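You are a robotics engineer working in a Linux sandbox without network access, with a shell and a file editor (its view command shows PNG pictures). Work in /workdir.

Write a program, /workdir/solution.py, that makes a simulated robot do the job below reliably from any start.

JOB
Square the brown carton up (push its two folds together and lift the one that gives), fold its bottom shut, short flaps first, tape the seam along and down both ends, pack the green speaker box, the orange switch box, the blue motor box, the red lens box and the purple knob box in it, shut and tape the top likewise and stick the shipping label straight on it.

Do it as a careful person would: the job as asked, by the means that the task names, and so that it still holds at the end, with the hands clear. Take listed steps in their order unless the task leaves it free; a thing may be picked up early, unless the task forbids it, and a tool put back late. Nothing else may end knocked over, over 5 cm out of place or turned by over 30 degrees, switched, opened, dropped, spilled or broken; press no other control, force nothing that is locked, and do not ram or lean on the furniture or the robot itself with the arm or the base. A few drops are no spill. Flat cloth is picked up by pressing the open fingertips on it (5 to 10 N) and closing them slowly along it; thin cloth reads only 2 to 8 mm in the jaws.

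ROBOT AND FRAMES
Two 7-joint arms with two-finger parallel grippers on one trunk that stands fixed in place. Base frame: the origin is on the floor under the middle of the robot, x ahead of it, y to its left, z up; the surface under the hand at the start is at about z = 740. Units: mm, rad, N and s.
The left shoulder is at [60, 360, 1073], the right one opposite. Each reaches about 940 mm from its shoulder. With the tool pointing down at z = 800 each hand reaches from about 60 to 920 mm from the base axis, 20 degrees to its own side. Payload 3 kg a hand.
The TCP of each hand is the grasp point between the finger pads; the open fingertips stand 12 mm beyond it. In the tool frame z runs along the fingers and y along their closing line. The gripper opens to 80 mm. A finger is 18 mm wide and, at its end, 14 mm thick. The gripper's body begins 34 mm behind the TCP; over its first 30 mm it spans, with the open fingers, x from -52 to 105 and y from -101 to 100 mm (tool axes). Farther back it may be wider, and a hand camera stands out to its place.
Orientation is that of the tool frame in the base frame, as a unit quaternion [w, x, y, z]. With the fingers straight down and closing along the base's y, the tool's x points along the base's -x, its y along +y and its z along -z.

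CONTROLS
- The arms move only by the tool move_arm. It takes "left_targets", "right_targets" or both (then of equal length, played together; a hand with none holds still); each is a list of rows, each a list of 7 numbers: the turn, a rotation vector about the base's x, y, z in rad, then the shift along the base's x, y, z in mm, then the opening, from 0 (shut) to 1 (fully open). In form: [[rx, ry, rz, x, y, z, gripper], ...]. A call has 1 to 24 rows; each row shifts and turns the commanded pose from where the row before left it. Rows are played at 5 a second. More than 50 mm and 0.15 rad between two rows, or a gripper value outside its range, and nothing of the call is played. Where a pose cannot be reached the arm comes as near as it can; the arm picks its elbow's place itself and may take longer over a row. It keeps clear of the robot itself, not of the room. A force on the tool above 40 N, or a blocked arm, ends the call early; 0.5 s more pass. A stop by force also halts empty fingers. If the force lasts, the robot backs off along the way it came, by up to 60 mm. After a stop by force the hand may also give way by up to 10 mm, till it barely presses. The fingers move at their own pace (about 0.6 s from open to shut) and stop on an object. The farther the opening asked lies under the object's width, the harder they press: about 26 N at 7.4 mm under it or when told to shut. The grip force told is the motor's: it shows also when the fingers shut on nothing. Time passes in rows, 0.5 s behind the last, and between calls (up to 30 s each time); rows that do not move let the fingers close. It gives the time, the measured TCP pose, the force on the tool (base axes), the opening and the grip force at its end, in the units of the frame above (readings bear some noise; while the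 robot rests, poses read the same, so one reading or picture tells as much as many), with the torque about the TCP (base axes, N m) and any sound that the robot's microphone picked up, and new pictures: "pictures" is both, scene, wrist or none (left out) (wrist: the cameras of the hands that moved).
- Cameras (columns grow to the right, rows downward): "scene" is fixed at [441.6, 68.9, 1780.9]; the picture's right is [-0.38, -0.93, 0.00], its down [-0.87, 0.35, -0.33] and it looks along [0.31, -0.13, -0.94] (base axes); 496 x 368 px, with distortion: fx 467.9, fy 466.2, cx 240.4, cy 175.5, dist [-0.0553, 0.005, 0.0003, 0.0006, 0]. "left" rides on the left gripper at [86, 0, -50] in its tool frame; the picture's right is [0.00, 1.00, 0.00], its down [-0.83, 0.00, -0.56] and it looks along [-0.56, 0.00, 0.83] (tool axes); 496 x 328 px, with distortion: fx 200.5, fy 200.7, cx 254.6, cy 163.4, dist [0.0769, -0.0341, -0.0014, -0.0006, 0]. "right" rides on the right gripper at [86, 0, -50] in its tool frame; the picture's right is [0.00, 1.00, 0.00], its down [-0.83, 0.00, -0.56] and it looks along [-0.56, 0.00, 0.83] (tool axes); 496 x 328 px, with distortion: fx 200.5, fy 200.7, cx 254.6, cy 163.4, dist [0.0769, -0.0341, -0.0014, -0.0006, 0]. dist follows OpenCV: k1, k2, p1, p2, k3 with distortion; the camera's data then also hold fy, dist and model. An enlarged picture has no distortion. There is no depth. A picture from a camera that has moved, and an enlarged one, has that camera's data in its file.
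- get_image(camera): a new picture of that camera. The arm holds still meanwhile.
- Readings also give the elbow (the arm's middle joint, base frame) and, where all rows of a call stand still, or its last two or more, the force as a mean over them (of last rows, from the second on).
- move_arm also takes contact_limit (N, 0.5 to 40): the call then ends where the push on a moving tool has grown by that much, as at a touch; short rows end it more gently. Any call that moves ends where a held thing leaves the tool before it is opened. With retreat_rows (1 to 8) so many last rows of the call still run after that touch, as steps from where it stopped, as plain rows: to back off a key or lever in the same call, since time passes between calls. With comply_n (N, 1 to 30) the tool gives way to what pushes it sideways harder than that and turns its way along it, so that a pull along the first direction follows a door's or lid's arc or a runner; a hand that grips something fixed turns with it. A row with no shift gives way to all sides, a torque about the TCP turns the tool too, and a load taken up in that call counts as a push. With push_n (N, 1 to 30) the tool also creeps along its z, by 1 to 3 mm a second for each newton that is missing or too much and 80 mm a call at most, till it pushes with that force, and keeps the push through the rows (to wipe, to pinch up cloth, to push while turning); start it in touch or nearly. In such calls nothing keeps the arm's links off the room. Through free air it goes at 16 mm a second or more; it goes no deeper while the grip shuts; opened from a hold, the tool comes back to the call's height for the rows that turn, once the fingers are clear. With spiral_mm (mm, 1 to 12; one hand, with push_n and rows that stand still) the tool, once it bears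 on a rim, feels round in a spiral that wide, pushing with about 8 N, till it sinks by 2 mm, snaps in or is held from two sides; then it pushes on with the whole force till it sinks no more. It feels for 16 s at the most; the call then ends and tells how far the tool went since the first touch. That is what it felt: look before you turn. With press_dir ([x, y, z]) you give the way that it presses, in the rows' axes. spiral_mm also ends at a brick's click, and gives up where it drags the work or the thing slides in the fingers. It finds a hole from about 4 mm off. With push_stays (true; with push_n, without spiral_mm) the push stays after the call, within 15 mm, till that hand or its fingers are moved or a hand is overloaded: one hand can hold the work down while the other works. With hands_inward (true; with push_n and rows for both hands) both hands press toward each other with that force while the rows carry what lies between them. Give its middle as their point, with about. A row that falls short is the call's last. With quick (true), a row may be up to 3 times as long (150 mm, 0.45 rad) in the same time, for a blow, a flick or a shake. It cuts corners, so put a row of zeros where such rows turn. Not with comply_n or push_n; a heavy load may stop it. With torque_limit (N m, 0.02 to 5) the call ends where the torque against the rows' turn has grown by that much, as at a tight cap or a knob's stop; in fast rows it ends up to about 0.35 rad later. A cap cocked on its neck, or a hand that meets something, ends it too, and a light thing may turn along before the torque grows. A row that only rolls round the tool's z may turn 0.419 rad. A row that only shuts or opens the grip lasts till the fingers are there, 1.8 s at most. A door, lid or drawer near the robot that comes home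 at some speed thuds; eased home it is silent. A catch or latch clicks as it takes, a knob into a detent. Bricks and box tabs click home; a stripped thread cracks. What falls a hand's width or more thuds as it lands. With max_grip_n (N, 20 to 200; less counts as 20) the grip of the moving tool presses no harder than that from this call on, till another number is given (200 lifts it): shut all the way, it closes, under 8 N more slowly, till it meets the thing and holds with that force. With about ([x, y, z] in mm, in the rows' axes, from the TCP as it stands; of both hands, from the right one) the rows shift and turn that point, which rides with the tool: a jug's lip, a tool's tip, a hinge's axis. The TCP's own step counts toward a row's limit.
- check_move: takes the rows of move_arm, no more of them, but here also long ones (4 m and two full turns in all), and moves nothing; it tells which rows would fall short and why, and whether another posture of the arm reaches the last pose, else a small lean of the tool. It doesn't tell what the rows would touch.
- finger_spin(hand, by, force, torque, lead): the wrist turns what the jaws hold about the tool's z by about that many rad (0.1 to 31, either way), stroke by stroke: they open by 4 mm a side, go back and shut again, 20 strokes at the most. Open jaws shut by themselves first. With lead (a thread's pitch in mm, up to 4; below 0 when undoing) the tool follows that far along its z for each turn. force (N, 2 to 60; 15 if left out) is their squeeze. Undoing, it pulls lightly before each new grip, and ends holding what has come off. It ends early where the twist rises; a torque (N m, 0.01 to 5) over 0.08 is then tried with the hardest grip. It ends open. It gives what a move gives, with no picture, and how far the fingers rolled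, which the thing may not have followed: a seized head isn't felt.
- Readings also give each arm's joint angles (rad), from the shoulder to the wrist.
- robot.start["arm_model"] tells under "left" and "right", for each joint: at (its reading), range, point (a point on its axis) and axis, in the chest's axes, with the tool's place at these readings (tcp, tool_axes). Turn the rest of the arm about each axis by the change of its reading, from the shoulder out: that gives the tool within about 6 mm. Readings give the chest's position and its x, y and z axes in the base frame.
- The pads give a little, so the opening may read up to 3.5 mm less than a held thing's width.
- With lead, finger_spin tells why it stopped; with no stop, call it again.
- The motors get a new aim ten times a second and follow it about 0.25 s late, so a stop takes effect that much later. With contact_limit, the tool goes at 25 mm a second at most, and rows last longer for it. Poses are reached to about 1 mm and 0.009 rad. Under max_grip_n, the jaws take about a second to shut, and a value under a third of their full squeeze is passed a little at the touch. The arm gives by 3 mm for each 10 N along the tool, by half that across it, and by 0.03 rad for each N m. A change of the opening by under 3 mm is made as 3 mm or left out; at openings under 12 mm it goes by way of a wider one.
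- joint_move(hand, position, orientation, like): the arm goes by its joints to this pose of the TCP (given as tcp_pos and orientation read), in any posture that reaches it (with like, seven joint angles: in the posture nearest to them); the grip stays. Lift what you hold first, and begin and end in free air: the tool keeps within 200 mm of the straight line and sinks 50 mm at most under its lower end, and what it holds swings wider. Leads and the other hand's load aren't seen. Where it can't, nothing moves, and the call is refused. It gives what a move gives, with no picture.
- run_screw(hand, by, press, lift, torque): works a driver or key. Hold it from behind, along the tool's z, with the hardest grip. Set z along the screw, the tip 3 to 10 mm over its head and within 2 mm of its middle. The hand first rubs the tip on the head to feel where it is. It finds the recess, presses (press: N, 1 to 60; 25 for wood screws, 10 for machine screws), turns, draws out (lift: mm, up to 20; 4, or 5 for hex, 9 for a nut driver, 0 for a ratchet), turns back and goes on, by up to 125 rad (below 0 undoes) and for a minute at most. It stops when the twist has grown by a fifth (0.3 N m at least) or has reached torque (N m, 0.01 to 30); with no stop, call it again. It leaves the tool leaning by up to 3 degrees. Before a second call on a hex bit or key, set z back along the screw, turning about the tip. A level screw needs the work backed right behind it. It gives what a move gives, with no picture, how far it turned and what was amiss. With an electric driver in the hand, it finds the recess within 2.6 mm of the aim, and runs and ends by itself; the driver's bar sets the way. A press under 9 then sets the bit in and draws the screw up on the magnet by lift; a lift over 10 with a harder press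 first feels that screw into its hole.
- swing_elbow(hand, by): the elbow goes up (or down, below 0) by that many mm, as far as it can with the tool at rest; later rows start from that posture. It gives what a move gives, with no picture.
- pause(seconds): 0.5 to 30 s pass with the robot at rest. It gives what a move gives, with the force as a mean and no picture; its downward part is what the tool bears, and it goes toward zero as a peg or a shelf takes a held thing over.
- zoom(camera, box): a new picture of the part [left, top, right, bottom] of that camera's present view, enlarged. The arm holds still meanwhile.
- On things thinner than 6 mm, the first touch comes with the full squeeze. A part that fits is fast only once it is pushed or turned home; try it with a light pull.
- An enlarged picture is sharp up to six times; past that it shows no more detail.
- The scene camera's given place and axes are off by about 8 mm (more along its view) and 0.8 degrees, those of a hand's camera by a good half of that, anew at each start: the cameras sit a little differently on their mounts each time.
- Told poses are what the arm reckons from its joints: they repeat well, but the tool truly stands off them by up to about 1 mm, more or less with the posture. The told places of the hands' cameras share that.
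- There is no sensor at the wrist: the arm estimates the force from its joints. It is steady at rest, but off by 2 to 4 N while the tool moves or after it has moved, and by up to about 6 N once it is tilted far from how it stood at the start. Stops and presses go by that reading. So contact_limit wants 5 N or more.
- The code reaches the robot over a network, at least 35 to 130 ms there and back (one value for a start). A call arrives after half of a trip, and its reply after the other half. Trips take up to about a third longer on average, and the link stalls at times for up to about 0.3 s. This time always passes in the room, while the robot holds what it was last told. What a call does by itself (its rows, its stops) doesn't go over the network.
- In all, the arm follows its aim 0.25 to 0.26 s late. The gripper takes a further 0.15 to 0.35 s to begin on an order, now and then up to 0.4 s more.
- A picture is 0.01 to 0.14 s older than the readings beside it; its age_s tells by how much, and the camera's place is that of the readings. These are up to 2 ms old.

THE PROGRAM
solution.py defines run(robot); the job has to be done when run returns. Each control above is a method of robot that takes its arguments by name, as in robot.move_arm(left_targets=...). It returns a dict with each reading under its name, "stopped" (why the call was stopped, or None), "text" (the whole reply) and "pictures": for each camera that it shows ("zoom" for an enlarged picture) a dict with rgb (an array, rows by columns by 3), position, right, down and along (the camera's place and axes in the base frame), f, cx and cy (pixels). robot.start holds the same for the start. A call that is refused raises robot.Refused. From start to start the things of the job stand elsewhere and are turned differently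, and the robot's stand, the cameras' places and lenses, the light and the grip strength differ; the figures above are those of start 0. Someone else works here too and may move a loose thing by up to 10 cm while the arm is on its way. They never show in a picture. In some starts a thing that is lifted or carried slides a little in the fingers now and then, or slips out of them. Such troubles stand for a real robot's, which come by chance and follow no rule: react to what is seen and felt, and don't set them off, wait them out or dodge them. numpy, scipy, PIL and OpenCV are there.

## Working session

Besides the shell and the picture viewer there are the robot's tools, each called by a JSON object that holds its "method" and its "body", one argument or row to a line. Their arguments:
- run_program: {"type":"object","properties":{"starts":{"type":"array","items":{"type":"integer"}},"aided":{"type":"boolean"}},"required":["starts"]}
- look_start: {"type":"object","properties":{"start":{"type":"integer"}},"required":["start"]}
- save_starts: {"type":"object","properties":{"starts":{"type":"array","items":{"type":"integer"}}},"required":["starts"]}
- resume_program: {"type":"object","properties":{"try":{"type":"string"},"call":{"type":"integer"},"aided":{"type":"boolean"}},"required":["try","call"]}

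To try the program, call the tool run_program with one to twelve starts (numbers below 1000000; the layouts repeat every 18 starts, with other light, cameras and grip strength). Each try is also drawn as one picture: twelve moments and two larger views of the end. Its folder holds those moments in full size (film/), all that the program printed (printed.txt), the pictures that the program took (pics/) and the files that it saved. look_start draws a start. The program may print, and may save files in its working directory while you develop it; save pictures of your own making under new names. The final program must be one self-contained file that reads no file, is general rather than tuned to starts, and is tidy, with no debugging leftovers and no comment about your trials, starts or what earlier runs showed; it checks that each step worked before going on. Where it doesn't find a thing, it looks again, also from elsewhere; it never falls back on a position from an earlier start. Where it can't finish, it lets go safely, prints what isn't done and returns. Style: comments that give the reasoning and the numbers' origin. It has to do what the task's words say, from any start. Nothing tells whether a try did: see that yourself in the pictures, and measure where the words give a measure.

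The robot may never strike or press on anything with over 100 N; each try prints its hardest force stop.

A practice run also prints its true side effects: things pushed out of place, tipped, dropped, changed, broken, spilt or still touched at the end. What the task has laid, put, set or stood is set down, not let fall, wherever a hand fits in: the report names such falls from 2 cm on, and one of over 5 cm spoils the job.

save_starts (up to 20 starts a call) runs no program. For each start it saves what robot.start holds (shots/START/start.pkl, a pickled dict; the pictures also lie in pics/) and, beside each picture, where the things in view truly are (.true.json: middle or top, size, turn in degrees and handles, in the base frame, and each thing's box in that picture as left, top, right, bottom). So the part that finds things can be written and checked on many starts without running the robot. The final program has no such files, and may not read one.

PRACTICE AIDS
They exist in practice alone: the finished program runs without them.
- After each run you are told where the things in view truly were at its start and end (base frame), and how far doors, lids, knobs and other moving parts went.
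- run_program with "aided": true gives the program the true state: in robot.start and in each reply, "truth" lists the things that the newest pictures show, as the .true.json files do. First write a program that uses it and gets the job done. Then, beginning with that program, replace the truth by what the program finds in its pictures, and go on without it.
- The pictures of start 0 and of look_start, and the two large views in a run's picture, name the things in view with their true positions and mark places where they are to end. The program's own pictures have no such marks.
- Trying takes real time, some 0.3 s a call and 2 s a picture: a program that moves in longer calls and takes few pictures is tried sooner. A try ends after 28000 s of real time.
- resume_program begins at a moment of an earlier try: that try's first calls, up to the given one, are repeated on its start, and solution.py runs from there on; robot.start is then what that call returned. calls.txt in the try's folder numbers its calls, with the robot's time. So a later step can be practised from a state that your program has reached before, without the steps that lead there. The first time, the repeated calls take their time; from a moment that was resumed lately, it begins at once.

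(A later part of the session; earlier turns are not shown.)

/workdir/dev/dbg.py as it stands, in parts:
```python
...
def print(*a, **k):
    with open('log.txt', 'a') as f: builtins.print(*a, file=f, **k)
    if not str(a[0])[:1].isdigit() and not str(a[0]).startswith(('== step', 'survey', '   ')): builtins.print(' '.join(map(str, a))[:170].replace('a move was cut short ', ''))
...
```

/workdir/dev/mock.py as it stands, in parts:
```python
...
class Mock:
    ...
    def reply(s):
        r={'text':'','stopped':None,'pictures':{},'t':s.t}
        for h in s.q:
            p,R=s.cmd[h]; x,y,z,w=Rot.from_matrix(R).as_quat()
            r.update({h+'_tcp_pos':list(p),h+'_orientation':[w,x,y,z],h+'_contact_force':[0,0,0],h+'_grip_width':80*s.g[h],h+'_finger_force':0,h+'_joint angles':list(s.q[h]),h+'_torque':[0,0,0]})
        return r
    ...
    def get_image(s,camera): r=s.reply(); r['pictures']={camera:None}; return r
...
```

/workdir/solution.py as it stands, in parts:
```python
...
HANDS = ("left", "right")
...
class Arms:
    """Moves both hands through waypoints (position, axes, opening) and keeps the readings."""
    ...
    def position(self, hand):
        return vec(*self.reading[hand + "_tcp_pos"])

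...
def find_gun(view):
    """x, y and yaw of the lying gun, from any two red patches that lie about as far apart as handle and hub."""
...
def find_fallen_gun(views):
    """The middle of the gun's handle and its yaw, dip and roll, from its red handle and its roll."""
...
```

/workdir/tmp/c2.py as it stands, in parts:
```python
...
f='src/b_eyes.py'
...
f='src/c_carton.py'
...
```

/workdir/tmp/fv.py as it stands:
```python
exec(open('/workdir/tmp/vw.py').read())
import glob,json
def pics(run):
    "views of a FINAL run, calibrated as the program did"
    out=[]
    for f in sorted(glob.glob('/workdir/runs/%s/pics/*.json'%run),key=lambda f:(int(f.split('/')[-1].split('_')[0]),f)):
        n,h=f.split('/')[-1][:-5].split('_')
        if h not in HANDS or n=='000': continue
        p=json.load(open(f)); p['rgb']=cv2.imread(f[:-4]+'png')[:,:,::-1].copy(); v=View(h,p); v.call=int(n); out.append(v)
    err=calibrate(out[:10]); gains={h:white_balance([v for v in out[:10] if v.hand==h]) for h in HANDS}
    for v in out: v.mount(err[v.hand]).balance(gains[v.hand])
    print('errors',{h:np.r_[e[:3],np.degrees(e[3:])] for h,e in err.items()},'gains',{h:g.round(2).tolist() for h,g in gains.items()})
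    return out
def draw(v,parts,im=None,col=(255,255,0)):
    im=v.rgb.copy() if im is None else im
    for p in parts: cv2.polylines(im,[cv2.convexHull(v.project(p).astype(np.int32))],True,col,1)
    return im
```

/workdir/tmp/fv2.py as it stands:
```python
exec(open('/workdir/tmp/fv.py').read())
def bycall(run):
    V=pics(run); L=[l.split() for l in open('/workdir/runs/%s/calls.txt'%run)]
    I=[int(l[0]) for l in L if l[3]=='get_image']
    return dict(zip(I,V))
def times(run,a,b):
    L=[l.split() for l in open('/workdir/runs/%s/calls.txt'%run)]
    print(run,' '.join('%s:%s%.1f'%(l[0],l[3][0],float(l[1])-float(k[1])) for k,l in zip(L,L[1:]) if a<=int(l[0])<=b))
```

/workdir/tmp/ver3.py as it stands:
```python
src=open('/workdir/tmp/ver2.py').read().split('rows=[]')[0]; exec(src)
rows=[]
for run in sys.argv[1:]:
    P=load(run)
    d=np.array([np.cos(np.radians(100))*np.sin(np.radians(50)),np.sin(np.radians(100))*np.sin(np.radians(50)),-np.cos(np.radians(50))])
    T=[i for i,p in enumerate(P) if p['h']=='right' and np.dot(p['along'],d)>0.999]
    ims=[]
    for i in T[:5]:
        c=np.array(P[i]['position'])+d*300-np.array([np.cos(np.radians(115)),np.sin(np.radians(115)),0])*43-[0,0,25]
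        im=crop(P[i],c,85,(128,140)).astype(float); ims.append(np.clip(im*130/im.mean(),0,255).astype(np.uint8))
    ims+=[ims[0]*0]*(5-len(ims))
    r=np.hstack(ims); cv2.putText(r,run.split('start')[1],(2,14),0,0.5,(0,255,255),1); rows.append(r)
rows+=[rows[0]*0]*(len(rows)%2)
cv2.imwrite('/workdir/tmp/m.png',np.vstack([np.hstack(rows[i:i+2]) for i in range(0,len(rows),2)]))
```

View /workdir/tmp/m.png

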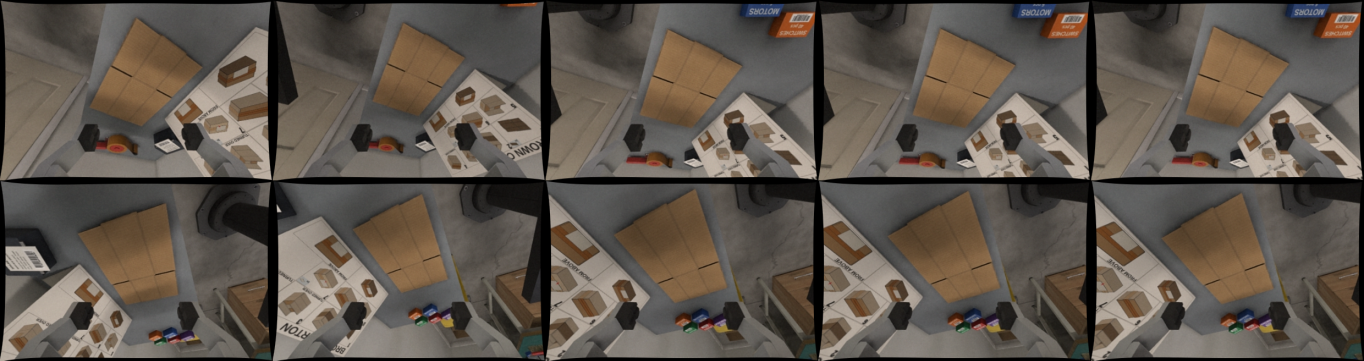

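```bash
cd /workdir && cp tmp/final_093.py solution.py && cat >> solution.py <<'E'


_note = Arms.note
_run = run
class _Found(BaseException):
    pass
def _noting(self, reply):
    import traceback
    if reply.get("stopped") and "passed its limit" in reply["stopped"]:
        print("STOP", reply["text"][:1500])
        print([(f.name, f.lineno) for f in traceback.extract_stack()[-14:]])
        print({h: (self.aim[h][0].round(), self.aim[h][1].round(2).tolist()) for h in HANDS})
        for c in ("scene", "left", "right"):
            self.robot.get_image(camera=c)
        raise _Found()
    return _note(self, reply)
Arms.note = _noting
def run(robot):
    try:
        _run(robot)
    except _Found:
        pass
E
tail -60 tmp/final_093.py
```

```text
        self.must(lambda: max(self.see_flaps((-63, -63, -53, -53), self.carton.flaps)) < -40,
                  lambda: spread_flaps(self.arms, self.carton), "the top flaps do not stay out")

    def put_label(self):
        """Take the label from the feeder and stick it on. Only a label that lies flat shows its true size."""
        arms, top = self.arms, self.carton.at(0, 0, SHUT_END + 1)[2]

        def take():
            arms.home("right")
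            self.label = self.eyes.search("right", find_label, level(self.label, LABEL_LEVEL), "label")[0]
            take_label(arms, self.label)

        def stick():
            if not arms.holds("right", LABEL_THICKNESS / 2):
                return press_label(arms, self.carton, LABEL_PRESSES)
            arms.one("left", looking(self.carton.at(0, 0, 0), -85, 52, 500))
            if self.has_moved("left", SHUT):
                self.see_flaps(SHUT)
            stick_label(arms, self.carton)

        def stuck():
            self.see_flaps(SHUT)
            found, share = best_of(find_label(view, top) for view in self.views)
            return share > 0.6 and abs(wrap(found[2] - self.carton.seam, 180)) < 8

        self.must(lambda: arms.holds("right", LABEL_THICKNESS / 2), take, "the label could not be taken")
        self.must(stuck, stick, "the label is not seen to lie flat and straight", 2)

    def steps(self):
        return [("find the things", self.survey),
                ("make room for the carton", self.clear_the_spot),
                ("square the carton up", self.square),
                ("stand it bottom up", lambda: self.stand(OPEN_END)),
                ("fold its bottom shut", lambda: self.shut(True)),
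                ("tape its bottom", self.tape),
                ("turn it over", self.turn_over),
                ("spread its top flaps", self.spread),
                ("pack the five boxes", self.pack),
                ("fold its top shut", lambda: self.shut(False)),
                ("tape its top", self.tape),
                ("stick the label on", self.put_label)]


def run(robot):
    job = Job(robot)
    steps = job.steps()
    try:
        while steps:
            steps[0][1]()
            del steps[0]
    except Exception as trouble:   # whatever it is, the hands have to come away safely
        print("Cannot go on:", trouble)
        print("Not done:", ", ".join(name for name, _ in steps))
    for flaw in job.flaws:
        print("Not as it should be:", flaw)
    try:
        job.arms.draw_back()
        job.arms.move(**{hand: [(None, None, 1.0)] for hand in HANDS})
    except Trouble as trouble:
        print("The hands could not be brought home:", trouble)
```

{"method": "run_program", "body": {
  "starts": [10022]
}}

```text
start 10022: the program ran to its end; ended at 1678 s after 917 calls; force stops 0; side effects: none; picture: runs/094_start10022/film.png
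truly, at the start (base frame, mm): brown carton middle [701.0, -19.0, 742.0], turned -104.0 degrees; green speaker box middle [806.0, 150.0, 757.0], turned -12.0 degrees; brown carton inside top [658.0, -8.0, 818.0], turned -104.0 degrees; orange switch box middle [634.0, 316.0, 757.0], turned -6.0 degrees; blue motor box middle [706.0, 162.0, 757.0], turned 3.0 degrees; red lens box middle [720.0, 312.0, 757.0], turned -85.0 degrees; purple knob box middle [809.0, 262.0, 757.0], turned 82.0 degrees; shipping label middle [870.0, -295.0, 815.0], turned -90.0 degrees; brown carton back bottom flap middle [578.0, -142.0, 751.0], turned to 0.0 degrees (shut 90.0, open 0.0); brown carton back wall middle [664.0, -164.0, 751.0], turned to 178.0 degrees (shut 90.0, open 0.0); brown carton front bottom flap middle [615.0, 3.0, 742.0], turned to 0.0 degrees (shut 90.0, open 0.0); brown carton left bottom flap middle [628.0, 36.0, 748.0], turned to 0.0 degrees (shut 90.0, open 0.0); brown carton back top flap middle [750.0, -186.0, 751.0], turned to 0.0 degrees (shut 90.0, open 0.0); brown carton left wall middle [710.0, 15.0, 748.0], turned to 2.0 degrees (shut 90.0, open 0.0); brown carton front top flap middle [788.0, -41.0, 742.0], turned to 0.0 degrees (shut 90.0, open 0.0); brown carton left top flap middle [792.0, -6.0, 748.0], turned to 0.0 degrees (shut 90.0, open 0.0)
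truly, at the end (base frame, mm): brown carton middle [723.0, 74.0, 792.0], turned -44.0 degrees; shipping label middle [643.0, -8.0, 845.0], turned 46.0 degrees; brown carton left top flap middle [617.0, 69.0, 839.0], turned to 89.7 degrees (shut 90.0, open 0.0); red tape gun middle [673.0, -459.0, 769.0], turned 11.0 degrees; brown carton front top flap middle [696.0, 46.0, 843.0], turned to 89.9 degrees (shut 90.0, open 0.0); brown carton left wall middle [589.0, 96.0, 792.0], turned to 89.1 degrees (shut 90.0, open 0.0); brown carton right top flap middle [722.0, -34.0, 839.0], turned to 89.7 degrees (shut 90.0, open 0.0); brown carton back top flap middle [644.0, -11.0, 843.0], turned to 89.9 degrees (shut 90.0, open 0.0); brown carton right wall middle [750.0, -60.0, 792.0], turned to 89.1 degrees (shut 90.0, open 0.0); label feeder middle [909.0, -298.0, 777.0], turned -83.0 degrees; brown carton back wall middle [617.0, -38.0, 792.0], turned to 90.9 degrees (shut 90.0, open 0.0)
truly, parts that move: brown carton back bottom flap turns from 90 (shut) to 0 (open) degrees: 0 at the start, -2.3 to 90.3 on the way, 90 at the end; brown carton back wall turns from 90 (shut) to 0 (open) degrees: 178 at the start, 45 to 178 on the way, 90.9 at the end; brown carton front bottom flap turns from 90 (shut) to 0 (open) degrees: 0 at the start, 0 to 90.3 on the way, 90 at the end; brown carton left bottom flap turns from 90 (shut) to 0 (open) degrees: 0 at the start, 0 to 147.9 on the way, 89.7 at the end; brown carton back top flap turns from 90 (shut) to 0 (open) degrees: 0 at the start, -90.6 to 90 on the way, 89.9 at the end; brown carton left wall turns from 90 (shut) to 0 (open) degrees: 2 at the start, 2 to 135 on the way, 89.1 at the end; brown carton front top flap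 turns from 90 (shut) to 0 (open) degrees: 0 at the start, -91.2 to 90 on the way, 89.9 at the end; brown carton left top flap turns from 90 (shut) to 0 (open) degrees: 0 at the start, -108.9 to 105.4 on the way, 89.7 at the end
Drawing back: a move was cut short (stopped in row 4 (left hand): the held thing left the tool; the commanded pose is now the measured one)
Drawing back: a move was cut short (out of reach)
Drawing back: a move was cut short (out of reach)
```

```bash
cd /workdir && cp tmp/final_093.py solution.py; python3 tmp/ver3.py 094_start10022 && cp tmp/m.png tmp/m2.png; python3 tmp/ver2.py 094_start10022; python3 - <<'E'
import cv2,numpy as np
a=cv2.imread('/workdir/tmp/m.png'); b=cv2.imread('/workdir/tmp/m2.png')[:,:1260]
cv2.imwrite('/workdir/tmp/m.png',np.vstack([a,b]))
E
grep -n "^class Job" solution.py
```

```text
1583:class Job:
```

View /workdir/tmp/m.png

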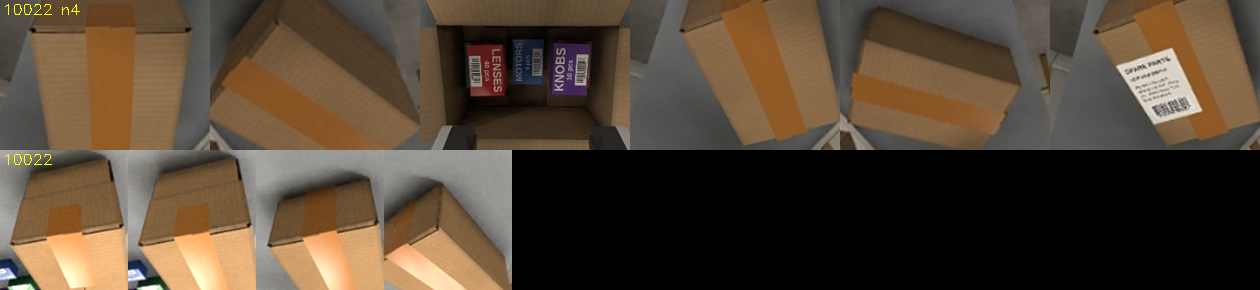

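View /workdir/runs/094_start10022/film.png

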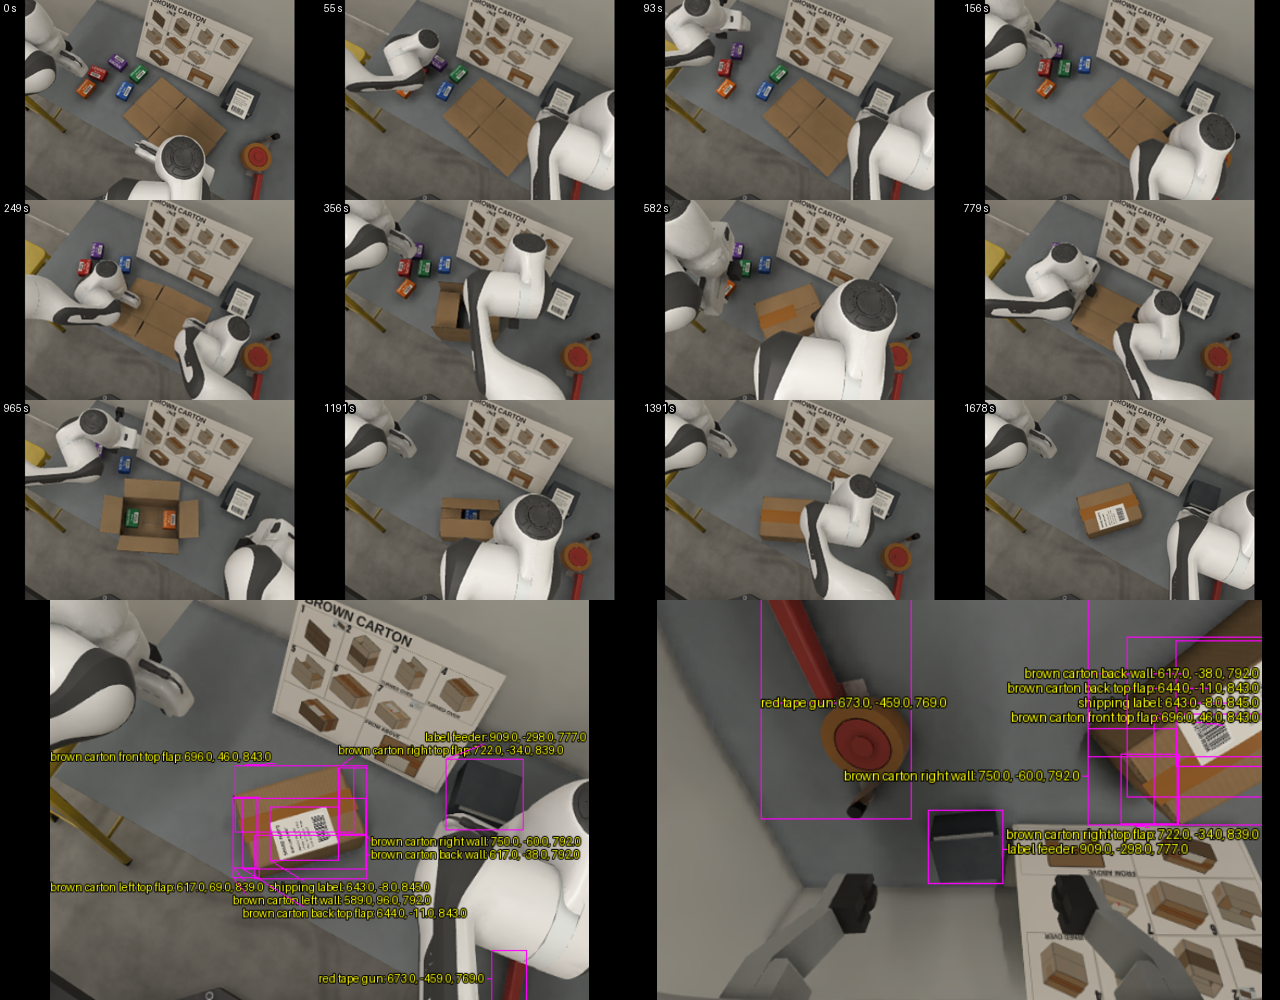

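```bash
cd /workdir && sed -n 1583,1700p solution.py; sed -n 1818,1975p solution.py
```

```text
class Job:
    """The steps of the job, and what is known of the things."""

    def __init__(self, robot):
        self.arms = Arms(robot)
        self.eyes = Eyes(self.arms)
        self.boxes, self.bare, self.views, self.flaws = {}, FLOOR_PLACES, [], []
        self.spot = self.label = self.gun = self.flat = self.lying = self.carton = None

    def attempt(self, act):
        """Do something; if it goes wrong, say so and get the hands clear."""
        try:
            act()
        except Trouble as trouble:
            print("Drawing back:", trouble)
            self.arms.draw_back()

    def until(self, done, act, goes=4):
        """Act and check, again and again. The check also finds out how things stand for the next go."""
        for _ in range(goes):
            self.attempt(act)
            if done():
                return True
        return False

    def must(self, done, act, complaint, goes=4):
        if not self.until(done, act, goes):
            raise Trouble(complaint)

    # ---- finding things

    def survey(self):
        """Find all the things, and choose the spot on which the carton is worked on."""
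        views = self.eyes.survey()
        left, right = views[0::2], views[1::2]

        def find(hand, finder, views, name, z):
            found, share = best_of(map(finder, views))
            # What the survey missed is sought from the middle of that hand's half of the table.
            return found if share > 0.6 else self.eyes.search(hand, finder, vec(750, 300 * SIDE[hand], z), name)[0]

        for colour in BOXES:
            self.boxes[colour] = find("left", lambda view: find_box(view, colour), left[:2] + left[3:4],
                                      colour + " box", BOX_TOP)
        self.gun = find("right", find_gun, right[:2], "tape gun", GUN_LEVEL)
        self.label = find("right", find_label, right, "label", LABEL_LEVEL)
        # The carton is sought outward from the table's middle; it is looked at again before it is touched.
        self.flat = find_card([right[1], right[3], left[3]], flat_shape, vec(690, -40, -90))[0]
        # The gun's roll swings out 180 mm beyond the carton's middle and must clear the label's near end.
        self.spot = vec(np.clip(self.label[0] - 235, 630, 660), -5, 0)

    def see(self, *cases):
        """Look at the carton. Gives which of the cases (shape, guess) fits it best, and with what numbers."""
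        shape, guess = cases[0]
        middle = np.vstack(shape(guess)).mean(axis=0)
        for bearing, tilt, enough in ((65, 38, 0.7), (50, 42, 0.65), (80, 45, 0.55)):
            self.views = self.eyes.overview(middle, bearing, tilt)
            fits = [find_card(self.views, shape, guess) for shape, guess in cases]
            # The first case is the expected one, and wins a near tie.
            case = int(np.argmax([share - 0.02 * (number > 0) for number, (_, share) in enumerate(fits)]))
            if fits[case][1] > enough:
                return case, fits[case][0]
        raise Trouble("the carton is not as it should be")

    def standing(self, flaps):
        """The case that the carton stands where it was, with its flaps at these angles."""
        return standing_shape(self.carton.foot), np.r_[self.carton.centre[:2], self.carton.seam, flaps]

    def stands(self, found):
        """Take note of the standing carton. It looks the same after half a turn: the nearer bearing is the true one."""
        seam = self.carton.seam + wrap(found[2] - self.carton.seam, 180)
        self.carton = Carton(found, seam, self.carton.foot, tuple(np.clip(found[3:], -110, 95)))
        return np.array(self.carton.flaps)

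    def see_flaps(self, *guesses):
        """Find the standing carton. Gives the angles of its flaps: left, right, far and near."""
        return self.stands(self.see(*map(self.standing, guesses))[1])

    def has_moved(self, hand, flaps):
        """A glance with the idle hand while the other one works: is the carton still there?"""
        found, share = find_card([self.eyes.view(hand)], *self.standing(flaps))
        return share > 0.55 and np.linalg.norm(level(found) - self.carton.centre) > 15

    def off_the_spot(self, seam=SEAM):
        return np.linalg.norm(self.carton.centre - self.spot) > 18 or abs(self.carton.seam - seam) > 6

    # ---- the boxes

    def look_for_box(self, colour):
        """Find a box anew, and note which others have moved. One that has fallen on a narrow side is laid flat."""
        for _ in range(3):
            near = level(self.boxes[colour], BOX_TOP)
            found, view = self.eyes.search("left", lambda view: find_box_any_way_up(view, colour), near, colour + " box")
            self.boxes[colour], height = found[:3], found[5]
            if height == BOX_SIZE[2]:
                break
            over_box(self.arms, found)
            lay_box_flat(self.arms, found, height)
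        for other in self.boxes:
            found, share = find_box(view, other)
            if share > 0.8 and 12 < np.linalg.norm(level(found - self.boxes[other])) < 150:
                self.boxes[other] = found
        return self.boxes[colour]

    def take_box(self, colour):
        """Grasp a box. One that is out of reach or hemmed in is first slid to where there is room."""
        for slides_left in (3, 2, 1, 0):
            box = self.look_for_box(colour)
            if self.carton and self.carton.centre[1] > -60 and under_flaps(box, self.carton, 0):
                pull_aside(self.arms, self.carton, EY * (-100 - self.carton.centre[1]))
                raise Trouble("the %s box lay under the carton's flaps" % colour)
            way = way_to_room(box, [self.boxes[other] for other in self.boxes if other != colour], self.carton)[1]
            over_box(self.arms, box)
            if not way.any() or not slides_left:
                return grasp_box(self.arms, self.eyes, colour, box)
            slide_box(self.arms, box, way)
            self.boxes[colour] = box + way


        lain = self.lying
        self.must(stood, act, "the carton could not be stood up")

    def shut(self, empty):
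        """Fold the upper end shut. Short flaps go in as deep as there is room: to 148 degrees, or to 112 over the boxes.
        They come to rest at about 0.6 of that; a flap that stays at over 20 degrees has been folded."""
        def shorts_in():
            rest, longs = 88 if empty else 65, self.carton.flaps[2:]
            cases = [(left, right, *longs) for left in (rest, self.carton.flaps[0])
                     for right in (rest, self.carton.flaps[1])]
            return min(self.see_flaps(*cases)[:2]) > 20

        def longs_in():
            cases = [(80, 80, far, near) for far in (48, self.carton.flaps[2]) for near in (48, self.carton.flaps[3])]
            return min(self.see_flaps(*cases)[2:]) > 25

        self.must(shorts_in, lambda: fold_short_flaps(self.arms, self.carton, 148 if empty else 112),
                  "the short flaps do not stay in")
        if not empty:
            # Packing may have shifted the carton, and the far flap's tip is only just within reach.
            self.turn_to(SEAM)
        self.must(longs_in, lambda: fold_long_flaps(self.arms, self.carton, empty), "the long flaps do not stay in")

    def turn_to(self, seam):
        """Turn the shut carton, stroke by stroke, and bring it to the spot."""
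        def stroke():
            # Both arms reach round the carton while the line between the hands bears 50 to 147 degrees.
            missing = seam - self.carton.seam
            firsts = [first for first in self.carton.seam % 90 + vec(0, 90) if 45 < first < 147]
            first = min(firsts, key=lambda first: abs(first + missing - 105))
            self.carton = turn_carton(self.arms, self.carton, first, np.clip(first + missing, 50, 140), self.spot)

        def there():
            self.see_flaps(self.carton.flaps, (80, 80, 48, 48))
            return not self.off_the_spot(seam)

        if self.off_the_spot(seam):
            self.must(there, stroke, "the carton could not be turned", 7)
        self.carton = Carton(self.carton.centre, self.carton.seam % 180, self.carton.foot, self.carton.flaps)

    def look_for_gun(self):
        """Where the gun lies and which way up: its handle's middle, and its yaw, dip and roll."""
        near, views = vec(self.carton.centre[0] + 70, (self.gun[1] - 340) / 2, GUN_LEVEL), []
        self.arms.home("right")

        def look(*stop):
            self.arms.one("right", looking(near, *stop), may_stop=True)
            views.append(self.eyes.view("right"))

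        # Six numbers take three views. With each further view, a poorer fit will do.
        look(-10, 30, 520)
        look(35, 35, 400)
        for *stop, enough in ((-50, 35, 400, 0.5), (-5, 25, 380, 0.4), (-30, 50, 450, 0.3)):
            look(*stop)
            found, share = find_fallen_gun(views)
            if share > enough:
                return found
        raise Trouble("the tape gun is not to be seen")

    def put_gun_back(self):
        """Bring a gun that has fallen, or was set down on the way, back to its place.
        Each go takes it one stage nearer: from standing to lying, from plate up to plate down, and then home."""
        arms, way, free = self.arms, low_way(self.gun, self.carton)[::-1], self.carton.centre - EY * 375

        def act():
            yaw, upness = fallen[3] % 360, gun_frame(*fallen[3:])[2, 2]
            if fallen[2] > TABLE + 130 and 90 < yaw < 150 and gun_frame(*fallen[3:])[2, 1] < -0.5:
                retake_gun(arms, fallen)
                lay_gun_down(arms, within_reach(self.gun), self.carton)
            elif abs(upness) < 0.55:
                topple_gun(arms, fallen, free)
            elif upness > 0:
                slide_gun(arms, fallen, way, self.label)
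            elif np.linalg.norm(level(fallen) - way[0][0]) > 80 or not 98 < yaw < 130 or upness > -0.95:
                slide_gun(arms, fallen, [(way[0][0], 112)], self.label)
            else:
                turn_gun(arms, fallen, free + (140, 45, 0))
            arms.rise("right", 960)

        def back():
            fallen[:] = self.look_for_gun()
            return any(lies_near(fallen, place, 20, 12) for place in (self.gun, within_reach(self.gun)))

        fallen = np.zeros(6)
        if not back():
            self.must(back, act, "the tape gun could not be put back", 8)

    def fetch_gun(self):
        """Take the gun. Where someone has moved it, that is its place from now on."""
        try:
            gun = take_gun(self.arms, self.eyes, self.gun)
        except Trouble:
            self.arms.draw_back()
            found = self.look_for_gun()
            if lies_near(found, self.gun, 130, 35):
                self.gun = vec(*found[:2], wrap(found[3]))
            else:
                self.put_gun_back()
            raise
        if np.linalg.norm(level(gun - self.gun)) > 35:
            self.gun = gun

    def tape_half(self):
        """Tape the right end and the right half of the seam."""
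        arms = self.arms

        def act():
            self.turn_to(SEAM)
            hold_seam(arms, self.carton)
            if self.has_moved("right", SHUT):
                raise Trouble("the carton has moved")
            self.fetch_gun()
            try:
                lay_strip(arms, self.eyes, within_reach(self.gun), self.carton)
            except Trouble:
                arms.draw_back()
                self.put_gun_back()
                raise
            release_seam(arms, self.carton)

        def taped():
            arms.home("right")
            arms.one("right", looking(self.carton.at(-70, 0, SHUT_END), 100, 50, 300))
            view = self.eyes.view("right")
            self.see_flaps(SHUT, (80, 80, 48, 48))
            return bare_spots([view] + self.views, self.carton) == 0

        if not self.until(taped, act, 9):
            if min(self.carton.flaps[2:]) < 75:
                raise Trouble("the tape does not hold")
            self.flaws.append("the tape has gaps")

    def tape(self):
        """No arm reaches round both ends with the gun, so two strips overlap in the middle of the seam."""
        self.tape_half()
        self.turn_to(SEAM - 180)
        self.tape_half()

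    def turn_over(self):
        """Two quarter turns: the carton is laid on its side, and stood up again by an open flap."""
        def act():
            self.turn_to(90)
            tip_over(self.arms, self.carton)

        def lies():
            guess = np.r_[(self.spot + EX * 30)[:2], 0, 0]
            case, found = self.see((lying_shape(SHUT_END), guess), self.standing(SHUT))
            if case:
                self.stands(found)
            self.lying = found
            return not case

        self.must(lies, act, "the carton could not be tipped over")
        self.stand(SHUT_END)

    def spread(self):
        self.must(lambda: max(self.see_flaps((-63, -63, -53, -53), self.carton.flaps)) < -40,
```

```bash
cd /workdir && python3 - <<'E'
exec(open('/workdir/tmp/fv2.py').read())
times('094_start10022',700,917)
times('093_start10022',650,817)
E
sed -n 925,1066p solution.py
```

```text
094_start10022 700:m4.4 701:m3.8 702:m1.9 703:m1.6 704:m1.7 705:m1.4 706:m1.1 707:m0.8 708:m5.1 709:j2.9 710:m3.2 711:g0.0 712:m4.4 713:j0.8 714:m4.9 715:j0.9 716:m2.5 717:g0.0 718:g0.1 719:m3.1 720:m1.4 721:m3.1 722:m1.9 723:m1.0 724:m1.0 725:m4.1 726:j0.8 727:m0.9 728:m2.2 729:j1.2 730:m2.3 731:g0.1 732:g0.0 733:m4.0 734:m1.4 735:m4.0 736:m0.9 737:m1.0 738:m0.9 739:m4.2 740:j1.1 741:m1.0 742:m2.1 743:j1.3 744:m2.5 745:g0.0 746:g0.0 747:m3.7 748:m1.6 749:m2.0 750:m1.1 751:m0.9 752:m1.0 753:m2.8 754:j1.0 755:m1.0 756:m3.7 757:j0.9 758:m2.4 759:g0.0 760:g0.1 761:m3.3 762:j0.7 763:m4.5 764:m2.2 765:m0.8 766:m0.7 767:g0.1 768:m3.1 769:j0.8 770:m2.7 771:j2.9 772:m1.6 773:g0.0 774:m1.6 775:m2.0 776:m1.5 777:m1.4 778:g0.1 779:m5.4 780:m3.1 781:g0.0 782:m1.6 783:m1.1 784:m1.0 785:m0.7 786:m0.8 787:m0.7 788:m0.8 789:m1.1 790:m1.2 791:m1.0 792:m0.7 793:m0.8 794:m0.7 795:m1.2 796:m1.1 797:m1.0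 798:m0.7 799:m0.8 800:m1.1 801:g0.1 802:m1.2 803:m3.3 804:m0.8 805:m0.9 806:m0.8 807:m0.7 808:m0.8 809:m1.1 810:m1.2 811:m1.1 812:m1.2 813:m1.2 814:m1.1 815:m1.8 816:m0.7 817:m21.6 818:m3.6 819:m3.7 820:m2.0 821:m2.7 822:m1.6 823:m1.5 824:m1.2 825:m1.3 826:m5.2 827:j2.8 828:m4.3 829:j0.8 830:m1.6 831:j0.8 832:m1.5 833:g0.0 834:m1.8 835:g0.1 836:m2.7 837:g0.1 838:m4.3 839:j0.8 840:m1.9 841:m1.4 842:m2.1 843:m1.6 844:m3.7 845:m2.3 846:m1.3 847:m0.8 848:m2.5 849:j0.8 850:m1.5 851:g0.1 852:m1.7 853:g0.1 854:m2.8 855:g0.0 856:m4.4 857:j0.8 858:m1.5 859:j0.8 860:m1.5 861:j0.8 862:m3.1 863:g0.1 864:m1.6 865:j0.7 866:m4.2 867:j0.7 868:m2.4 869:g0.0 870:g0.1 871:m4.2 872:j0.7 873:j1.4 874:g0.1 875:m1.6 876:j0.9 877:j3.8 878:m1.2 879:m3.7 880:m3.6 881:m3.1 882:m1.3 883:m1.6 884:g0.0 885:m2.6 886:j1.5 887:m5.3 888:m4.2 889:m2.6 890:m1.7 891:m0.7 892:m2.2 893:m1.4 894:m2.5 895:m1.3 896:m1.5 897:m1.0 898:m1.3 899:m2.1 900:m5.4 901:m3.1 902:j1.5 903:m5.5 904:m0.8 905:j0.8 906:m1.5 907:j0.7 908:m1.6 909:j0.8 910:m2.3 911:g0.1 912:g0.0 913:m3.3 914:j0.8 915:m2.7 916:j0.8 917:m0.8
093_start10022 650:g0.1 651:m3.8 652:m1.4 653:m3.2 654:m1.1 655:m1.0 656:m0.9 657:m4.2 658:j0.8 659:m0.9 660:m2.2 661:j1.1 662:m2.7 663:g0.0 664:g0.1 665:m4.2 666:m1.3 667:m4.0 668:m0.9 669:m1.1 670:m1.0 671:m4.2 672:j1.1 673:m0.9 674:m2.3 675:j1.3 676:m2.3 677:g0.1 678:g0.0 679:m4.2 680:m1.4 681:m1.9 682:m1.2 683:m0.9 684:m1.0 685:m2.8 686:j1.0 687:m1.0 688:m3.9 689:j0.9 690:m2.3 691:g0.1 692:g0.0 693:m3.8 694:j0.7 695:m4.4 696:m2.2 697:m0.9 698:m0.7 699:g0.1 700:m3.2 701:j0.8 702:m2.8 703:j2.9 704:m1.7 705:g0.0 706:m1.8 707:m1.9 708:m1.6 709:m1.4 710:g0.0 711:m5.4 712:m3.2 713:g0.1 714:m1.6 715:m1.0 716:m1.0 717:m0.7 718:m0.8 719:m1.5 720:m0.8 721:m1.3 722:m1.1 723:m1.0 724:m0.8 725:m0.7 726:m0.8 727:m1.1 728:m1.3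 729:m1.0 730:m0.7 731:m1.9 732:g0.1 733:m1.2 734:m3.3 735:m0.8 736:m0.9 737:m0.8 738:m0.7 739:m0.9 740:m1.2 741:m1.1 742:m1.2 743:m1.1 744:m1.2 745:m1.1 746:m1.8 747:m0.8 748:m21.4 749:m3.6 750:m3.7 751:m2.2 752:m1.6 753:m1.7 754:m1.6 755:m1.3 756:m0.7 757:m5.2 758:j2.9 759:m3.2 760:g0.0 761:m4.4 762:j0.8 763:m4.2 764:j0.7 765:m2.4 766:g0.0 767:g0.1 768:m4.1 769:j0.8 770:j1.5 771:g0.0 772:m1.7 773:j1.2 774:j3.8 775:m1.1 776:m3.6 777:m3.5 778:m3.2 779:m1.1 780:m1.4 781:g0.0 782:m2.8 783:j1.5 784:m4.7 785:m4.2 786:m2.3 787:m1.6 788:m0.8 789:m2.1 790:m1.4 791:m2.5 792:m1.5 793:m0.8 794:m2.3 795:m0.8 796:m2.4 797:m0.7 798:m2.4 799:m0.7 800:m2.4 801:m0.7 802:m2.5 803:m1.4 804:m2.9 805:j1.9 806:m0.7 807:m5.4 808:m3.1 809:j1.6 810:m2.4 811:g0.1 812:g0.0 813:m3.2 814:j0.8 815:m2.7 816:j0.7 817:m0.8
def carrying(point, *angles):
    """The hand's waypoint for the gun's grasp point and its yaw, dip and roll."""
    return point, gun_frame(*angles) @ GUN_HOLD


def gun_grasp(gun, up=0, twist=0):
    return carrying(level(gun, GUN_LEVEL + up) + heading(gun[2]) * GUN_GRASP[0], gun[2] + twist)


def within_reach(gun):
    """The wrist cannot turn the camera nearer than 16 degrees to straight away from the shoulder.
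    Where the gun points further right, the closing jaws swing it by what is missing."""
    grasp = gun_grasp(gun)[0]
    yaw = max(gun[2], bearing_of(grasp - SHOULDER["right"]) + 16)
    return np.r_[(grasp - heading(yaw) * GUN_GRASP[0])[:2], yaw]


def turn_elbow_in(arms):
    """Only in this posture does the right wrist's range span both the gun's place and the seam."""
    arms.home("right")
    arms.one("right", carrying(vec(680, -400, 1050), 100))
    arms.posture("right", *carrying(vec(680, -400, 1050), 60), (1.3, 0.8, -1.45, 2.0, 1.1, 1.3, 0.95))


def take_gun(arms, eyes, gun):
    """Look at the gun once more from above it and grasp it. Gives its place as it lies in the jaws."""
    turn_elbow_in(arms)
    arms.one("right", gun_grasp(within_reach(gun), 220, 12) + (1.0,))
    gun, share = find_gun(eyes.view("right"))
    if share < 0.6:
        raise Trouble("the tape gun is not where it was")
    gun = within_reach(gun)
    arms.one("right", gun_grasp(gun, 120, 8) + (0.6,), gun_grasp(gun, 35))
    if not arms.one("right", gun_grasp(gun), step=5, contact_limit=20, may_stop=True) \
            and arms.position("right")[2] > GUN_LEVEL + 4:
        raise Trouble("the fingers came down on the tape gun")
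    arms.set_grip("right", 0)
    if not 17 < arms.width("right") < 28:   # the handle reads 22 mm
        raise Trouble("the fingers missed the tape gun's handle")
    arms.shift("right", EZ * 35, step=10)
    return gun


def carry_gun(arms, *way, **options):
    """Gently: the gun's weight lies far ahead of the jaws."""
    arms.one("right", *way, step=30, swing=0.1, **options)


def low_way(gun, carton):
    """The grasp point and yaw of the gun on its way from its place to the carton, which it travels low:
    back from beside the label's feeder, then round to the carton's right end."""
    place, (x, y, _) = level(gun) + heading(gun[2]) * GUN_GRASP[0], carton.centre
    return [(place, gun[2]), (vec(x - 35, place[1], 0), 20), (vec(x + 20, y - 425, 0), 60), (vec(x + 40, y - 375, 0), 100)]


def carried_low(gun, carton):
    return [carrying(level(point, GUN_LEVEL + 35), yaw) for point, yaw in low_way(gun, carton)]


def roll_way(carton):
    """There, over free table, it is rolled on edge; it rises just enough for the roll and the hand."""
    return [carrying(carton.centre + (10, -380, 850), 108, 10, 45), carrying(carton.centre + (25, -365, 900), SEAM, 30, 90)]


def lay_gun_down(arms, gun, carton, *way):
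    """Bring the gun back from the carton to its place.
    If it has slid in the jaws, it hangs lower than is reckoned with: so it comes down by feel."""
    low = carried_low(gun, carton)[::-1]
    carry_gun(arms, *way, *roll_way(carton)[::-1], low[0], contact_limit=15)
    carry_gun(arms, *low[1:])
    arms.one("right", gun_grasp(gun, 1), step=5, contact_limit=15, may_stop=True)
    arms.set_grip("right", 0.6)
    arms.one("right", gun_grasp(gun, 60), gun_grasp(gun, 220, 15))


def lay_strip(arms, eyes, gun, carton):
    """Bring the gun to the carton, tape the right end and the seam to beyond its middle, and put the gun back.
    The tape sticks where the roller presses with 5 N or more. Rolled up the end wall, the gun would twist in
    the jaws, so it is pressed on there three times, for 20 mm each. On the top it rolls, and the tape snaps
    as the gun lifts."""
    def roller(point, dip):
        frame = gun_frame(carton.seam, dip, 90)
        return point - frame @ (GUN_ROLLER - GUN_GRASP), frame @ GUN_HOLD

    # The dips keep the handle so near to level that the press does not lever it out of the jaws,
    # and the blade off the card.
    def wall(depth, gap):
        return roller(carton.at(-(HALF_LONG + BOARD + ROLLER_RADIUS + gap), 0, SHUT_END - depth + gap * 0.4), 37)

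    def seam(along, gap):
        return roller(carton.at(along, 0, SHUT_END + ROLLER_RADIUS + gap), 70)

    def check_grip():
        # The hand's camera sees the hub from 60 mm away: a slide of 3 mm changes a tenth of it.
        now = coloured(eyes.view("right"), "red")
        if np.sum(now & grasped) < 0.8 * np.sum(now | grasped):
            raise Trouble("the tape gun has slid in the fingers")

    def press(pose, where, first, normal):
        # Edge in until the tape is heard to come off the roll, or the card pushes back firmly.
        arms.one("right", pose(where, first + 4), step=8)
        free = arms.force("right") @ normal
        for gap in np.arange(first, -17, -1.5):
            arms.sounds = ""
            arms.one("right", pose(where, gap), step=3)
            if "rip" in arms.sounds or arms.force("right") @ normal - free > 10:
                break
        return gap

    grasped = coloured(eyes.view("right"), "red")
    carry_gun(arms, *carried_low(gun, carton), *roll_way(carton))
    way_back = []
    try:
        check_grip()
        carry_gun(arms, wall(42, 20))
        gap = 2
        for depth in (42, 25, 7):
            gap = press(wall, depth, gap + 3, -carton.along)
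            arms.one("right", wall(depth, gap + 10), step=5)
        check_grip()
        arms.one("right", wall(-15, gap + 10), step=10)
        way_back = [seam(-150, 100), wall(-40, 50)]
        arms.one("right", seam(-104, 7), step=10, swing=0.06)
        gap = press(seam, -104, 2, EZ)
        for along in range(-84, 17, 20):
            arms.one("right", seam(along, gap - 2), step=7)
        arms.one("right", seam(along, 100), step=20)
    finally:
        if arms.holds("right", 15):
            arms.shift("right", EZ * 15)
            lay_gun_down(arms, gun, carton, *way_back)


# ---------------------------------------------------------------- a tape gun that has fallen

# The ways in which the gun can rest: the height of its handle's middle, its dip and its roll.
# On its plate or plate up, and either way with its butt on the label's feeder; on roll and butt, on roll and roller,
# on butt and roller.
GUN_RESTS = ((GUN_LEVEL, 0, 0), (GUN_LEVEL, 0, 180), (TABLE + 100, 22, 15), (TABLE + 100, 22, 165),
             (TABLE + 32, -20, 90), (TABLE + 168, 48, 90), (TABLE + 27, -8, -90))
```

```bash
cd /workdir && python3 - <<'E'
exec(open('/workdir/tmp/fv2.py').read())
B=bycall('094_start10022')
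ks=[760,767,773,778,801,833,835,837,851,853,855,863]
ims=[]
for k in ks:
    im=cv2.resize(B[k].rgb,(330,218),interpolation=cv2.INTER_AREA); cv2.putText(im,str(k),(2,14),0,0.5,(255,255,0),1); ims.append(im)
im=np.vstack([np.hstack(ims[i:i+4]) for i in range(0,12,4)])
cv2.imwrite('/workdir/tmp/m.png',im[:,:,::-1])
for k in sorted(B):
    if B[k].hand=='right':
        try: g,s=find_gun(B[k])
        except Exception as e: continue
        if s>0.8 and abs(B[k].position[1]+450)<200: print(k,g.round(1),round(s,2))
print(find_fallen_gun([B[833],B[835],B[837]]))
print(find_fallen_gun([B[851],B[853],B[855]]))
E
sed -n 862,897p solution.py; sed -n 1095,1100p solution.py; sed -n 1156,1177p solution.py
```

```text
errors {'left': array([-3.7, -0.9,  5.1, -0. , -0.2,  0. ]), 'right': array([  1.5,   0.8, -13.3,   0.4,  -0.1,  -0.4])} gains {'left': [1.21, 1.19, 1.21], 'right': [1.24, 1.24, 1.27]}


def on_seam(carton, up):
    """The left fingertips on both long flaps at the seam's left end, with the hand out of the gun's way."""
    axes = tool(-carton.along * cosd(40) - EZ * sind(40), EZ)
    return placed(carton.at(85, 0, SHUT_END + up), axes, vec(-9, 0, 10), 0.75)


def hold_seam(arms, carton):
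    """Untaped, the long flaps spring up to about 48 degrees; the half open jaws press both of them down.
    They press with 9 N or more, so that the carton does not slide from the gun's push on its end."""
    arms.home("left")
    arms.one("left", on_seam(carton, 160), on_seam(carton, 60))
    free = arms.force("left")[2]
    for up in (-3, -5, -7):
        arms.one("left", on_seam(carton, up), step=8)
        if arms.force("left")[2] - free > 9:
            break


def release_seam(arms, carton):
    arms.one("left", on_seam(carton, 20), step=6)
    arms.one("left", on_seam(carton, 150))


# ---------------------------------------------------------------- the tape gun

# The gun lies on its side plate. In its own frame x runs from the handle's middle to the head,
# y toward the roll's side and z away from the plate. These are its measures in that frame.
GUN_GRASP, GUN_BUTT, GUN_ROLL, GUN_ROLLER = vec(45, 0, 0), vec(-42, 0, 0), vec(130, 25, 0), vec(234, -35, 0)
ROLL_RADIUS, ROLLER_RADIUS = 55.0, 12.5
GUN_LEVEL = TABLE + 29   # the height of its middle as it lies
# The hand leans 26 degrees toward the gun's head: so its body rests on the handle and the gun cannot pivot.
GUN_HOLD = upright(EX, 26)


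def lies_near(fallen, place, mm, deg):
    """Whether the gun lies on its plate within so many mm and degrees of a place (x, y, yaw)."""
    frame, off = gun_frame(*fallen[3:]), np.linalg.norm(level(fallen) - level(place))
    return frame[2, 2] > cosd(20) and off < mm and frame[:, 0] @ heading(place[2]) > cosd(deg)


def slide_gun(arms, fallen, way, label):
    """Pinch the top of the lying gun's handle and slide it along a way of (grasp point, yaw),
    as far as the wrist turns. So high a pinch keeps the hand's body above the label."""
    frame = gun_frame(*fallen[3:])
    yaw = (fallen[3] + 60) % 360 - 60
    butt_side = 180 * (yaw < 195)

    def clear_of_label(along):
        return min(np.linalg.norm(level(fallen[:3] + frame[:, 0] * along - label)), 110)

    along = max((40, 15, -10, -35), key=clear_of_label)
    point = fallen[:3] + frame @ vec(along, 0, 17 * np.sign(frame[2, 2]))
    over_gun(arms, point, yaw + butt_side)
    close_on_gun(arms, point, upright(heading(yaw + butt_side)), 0.6, 14, 38)
    # The gun first comes back from the feeder and the carton, and then turns.
    way = [(point, aim) for point, aim in way if aim < yaw + 25 and aim + butt_side > 95] or way[-1:]
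    way.insert(0, (way[0][0], yaw))
    arms.one("right", *[(level(point, GUN_LEVEL + 17) + heading(aim) * (along - GUN_GRASP[0]),
                         upright(heading(aim + butt_side))) for point, aim in way], step=12, swing=0.06)
    arms.set_grip("right", 0.6)

Traceback (most recent call last):
  File "<stdin>", line 13, in <module>
AttributeError: 'View' object has no attribute 'position'
```

View /workdir/tmp/m.png

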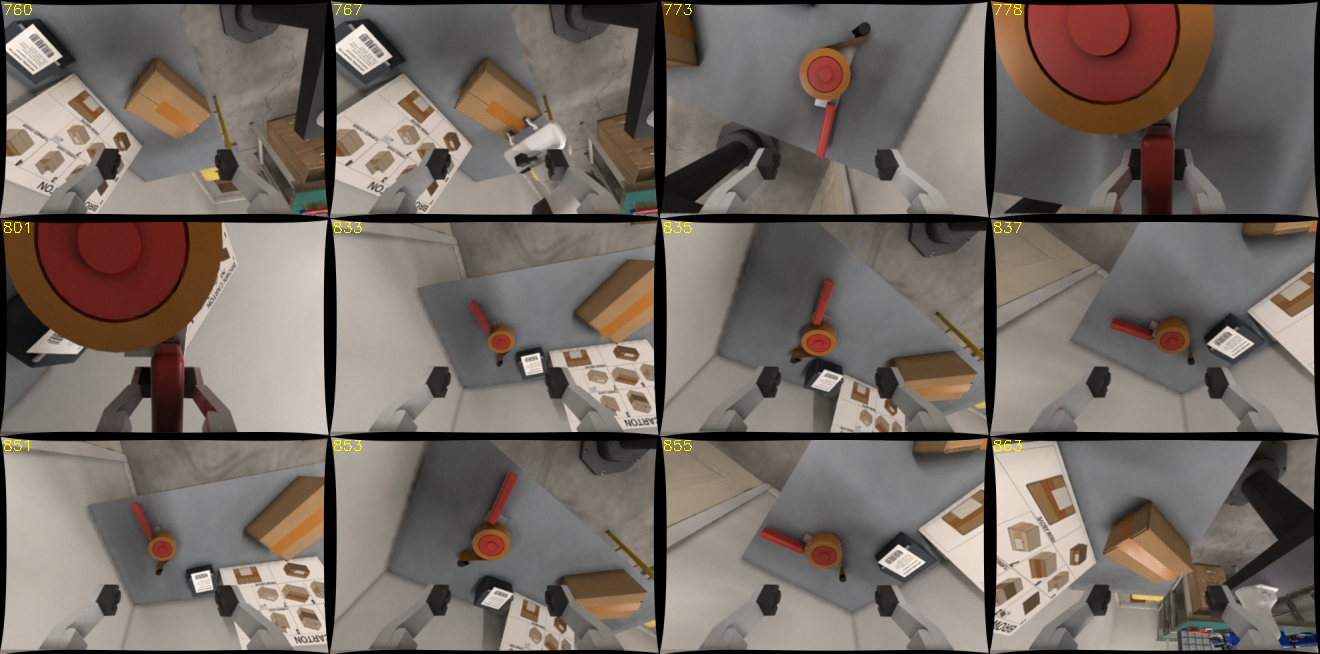

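```bash
cd /workdir && ls runs | grep -E "start(9014|9032|8024|7016|6026|5018|4028|3020|2030|1022|1040|1058|14|32)$"; python3 - <<'E'
import difflib,glob
def seq(run):
    L=[l.split() for l in open('/workdir/runs/%s/calls.txt'%run)]
    return [(int(l[0]),l[3][0],float(l[1])-float(k[1])) for k,l in zip(L,L[1:])]
import numpy as np
def align(a,b):
    n,m=len(a),len(b); G=1.0
    D=np.zeros((n+1,m+1)); D[:,0]=np.arange(n+1)*G; D[0]=np.arange(m+1)*G
    for i in range(n):
        for j in range(m):
            c=3 if a[i][1]!=b[j][1] else min(abs(a[i][2]-b[j][2]),1.6)
            D[i+1,j+1]=min(D[i,j]+c,D[i,j+1]+G,D[i+1,j]+G)
    i,j=n,m; out=[]
    while i and j:
        c=3 if a[i-1][1]!=b[j-1][1] else min(abs(a[i-1][2]-b[j-1][2]),1.6)
        if abs(D[i,j]-D[i-1,j-1]-c)<1e-9: out.append((a[i-1],b[j-1])); i-=1;j-=1
        elif abs(D[i,j]-D[i-1,j]-G)<1e-9: out.append((a[i-1],None)); i-=1
        else: out.append((None,b[j-1])); j-=1
    return out[::-1]
a=seq('093_start10022'); b=seq('094_start10022')
s=[]
for x,y in align(a,b):
    if x and y and abs(x[2]-y[2])>0.55: s.append('%d%s%.1f/%d:%.1f'%(x[0],x[1],x[2],y[0],y[2]))
    elif x and not y: s.append('+%d%s%.1f'%x)
print(' '.join(s))
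E
```

```text
066_start32
070_start32
071_start1022
072_start1022
073_start1022
074_start2030
076_start3020
079_start4028
080_start4028
081_start4028
082_start4028
083_start4028
084_start4028
087_start6026
089_start7016
091_start9014
18m5.9/18:7.2 22j4.7/22:6.1 165m5.6/199:6.3 174m3.2/208:2.4 178j1.5/212:0.8 +314m1.0 351m1.9/385:2.7 356m0.7/390:1.5 377m4.0/411:3.3 378j1.7/412:1.0 429m5.7/463:3.7 473m1.4/507:2.1 476m3.2/510:3.9 543m2.4/608:3.1 585m1.6/650:2.3 595m1.6/661:1.0 632m3.7/700:4.4 636m2.5/704:1.7 639m1.5/707:0.8 646m4.1/714:4.9 651m3.8/719:3.1 654m1.1/722:1.9 719m1.5/787:0.7 731m1.9/800:1.1 752m1.6/821:2.7 756m0.7/825:1.3 784m4.7/887:5.3 793m0.8/896:1.5 +794m2.3 +796m2.4 797m0.7/898:1.3 799m0.7/900:5.4 800m2.4/901:3.1 +802m2.5 +804m2.9 805j1.9/907:0.7 806m0.7/908:1.6 +807m5.4 +808m3.1 809j1.6/909:0.8
```

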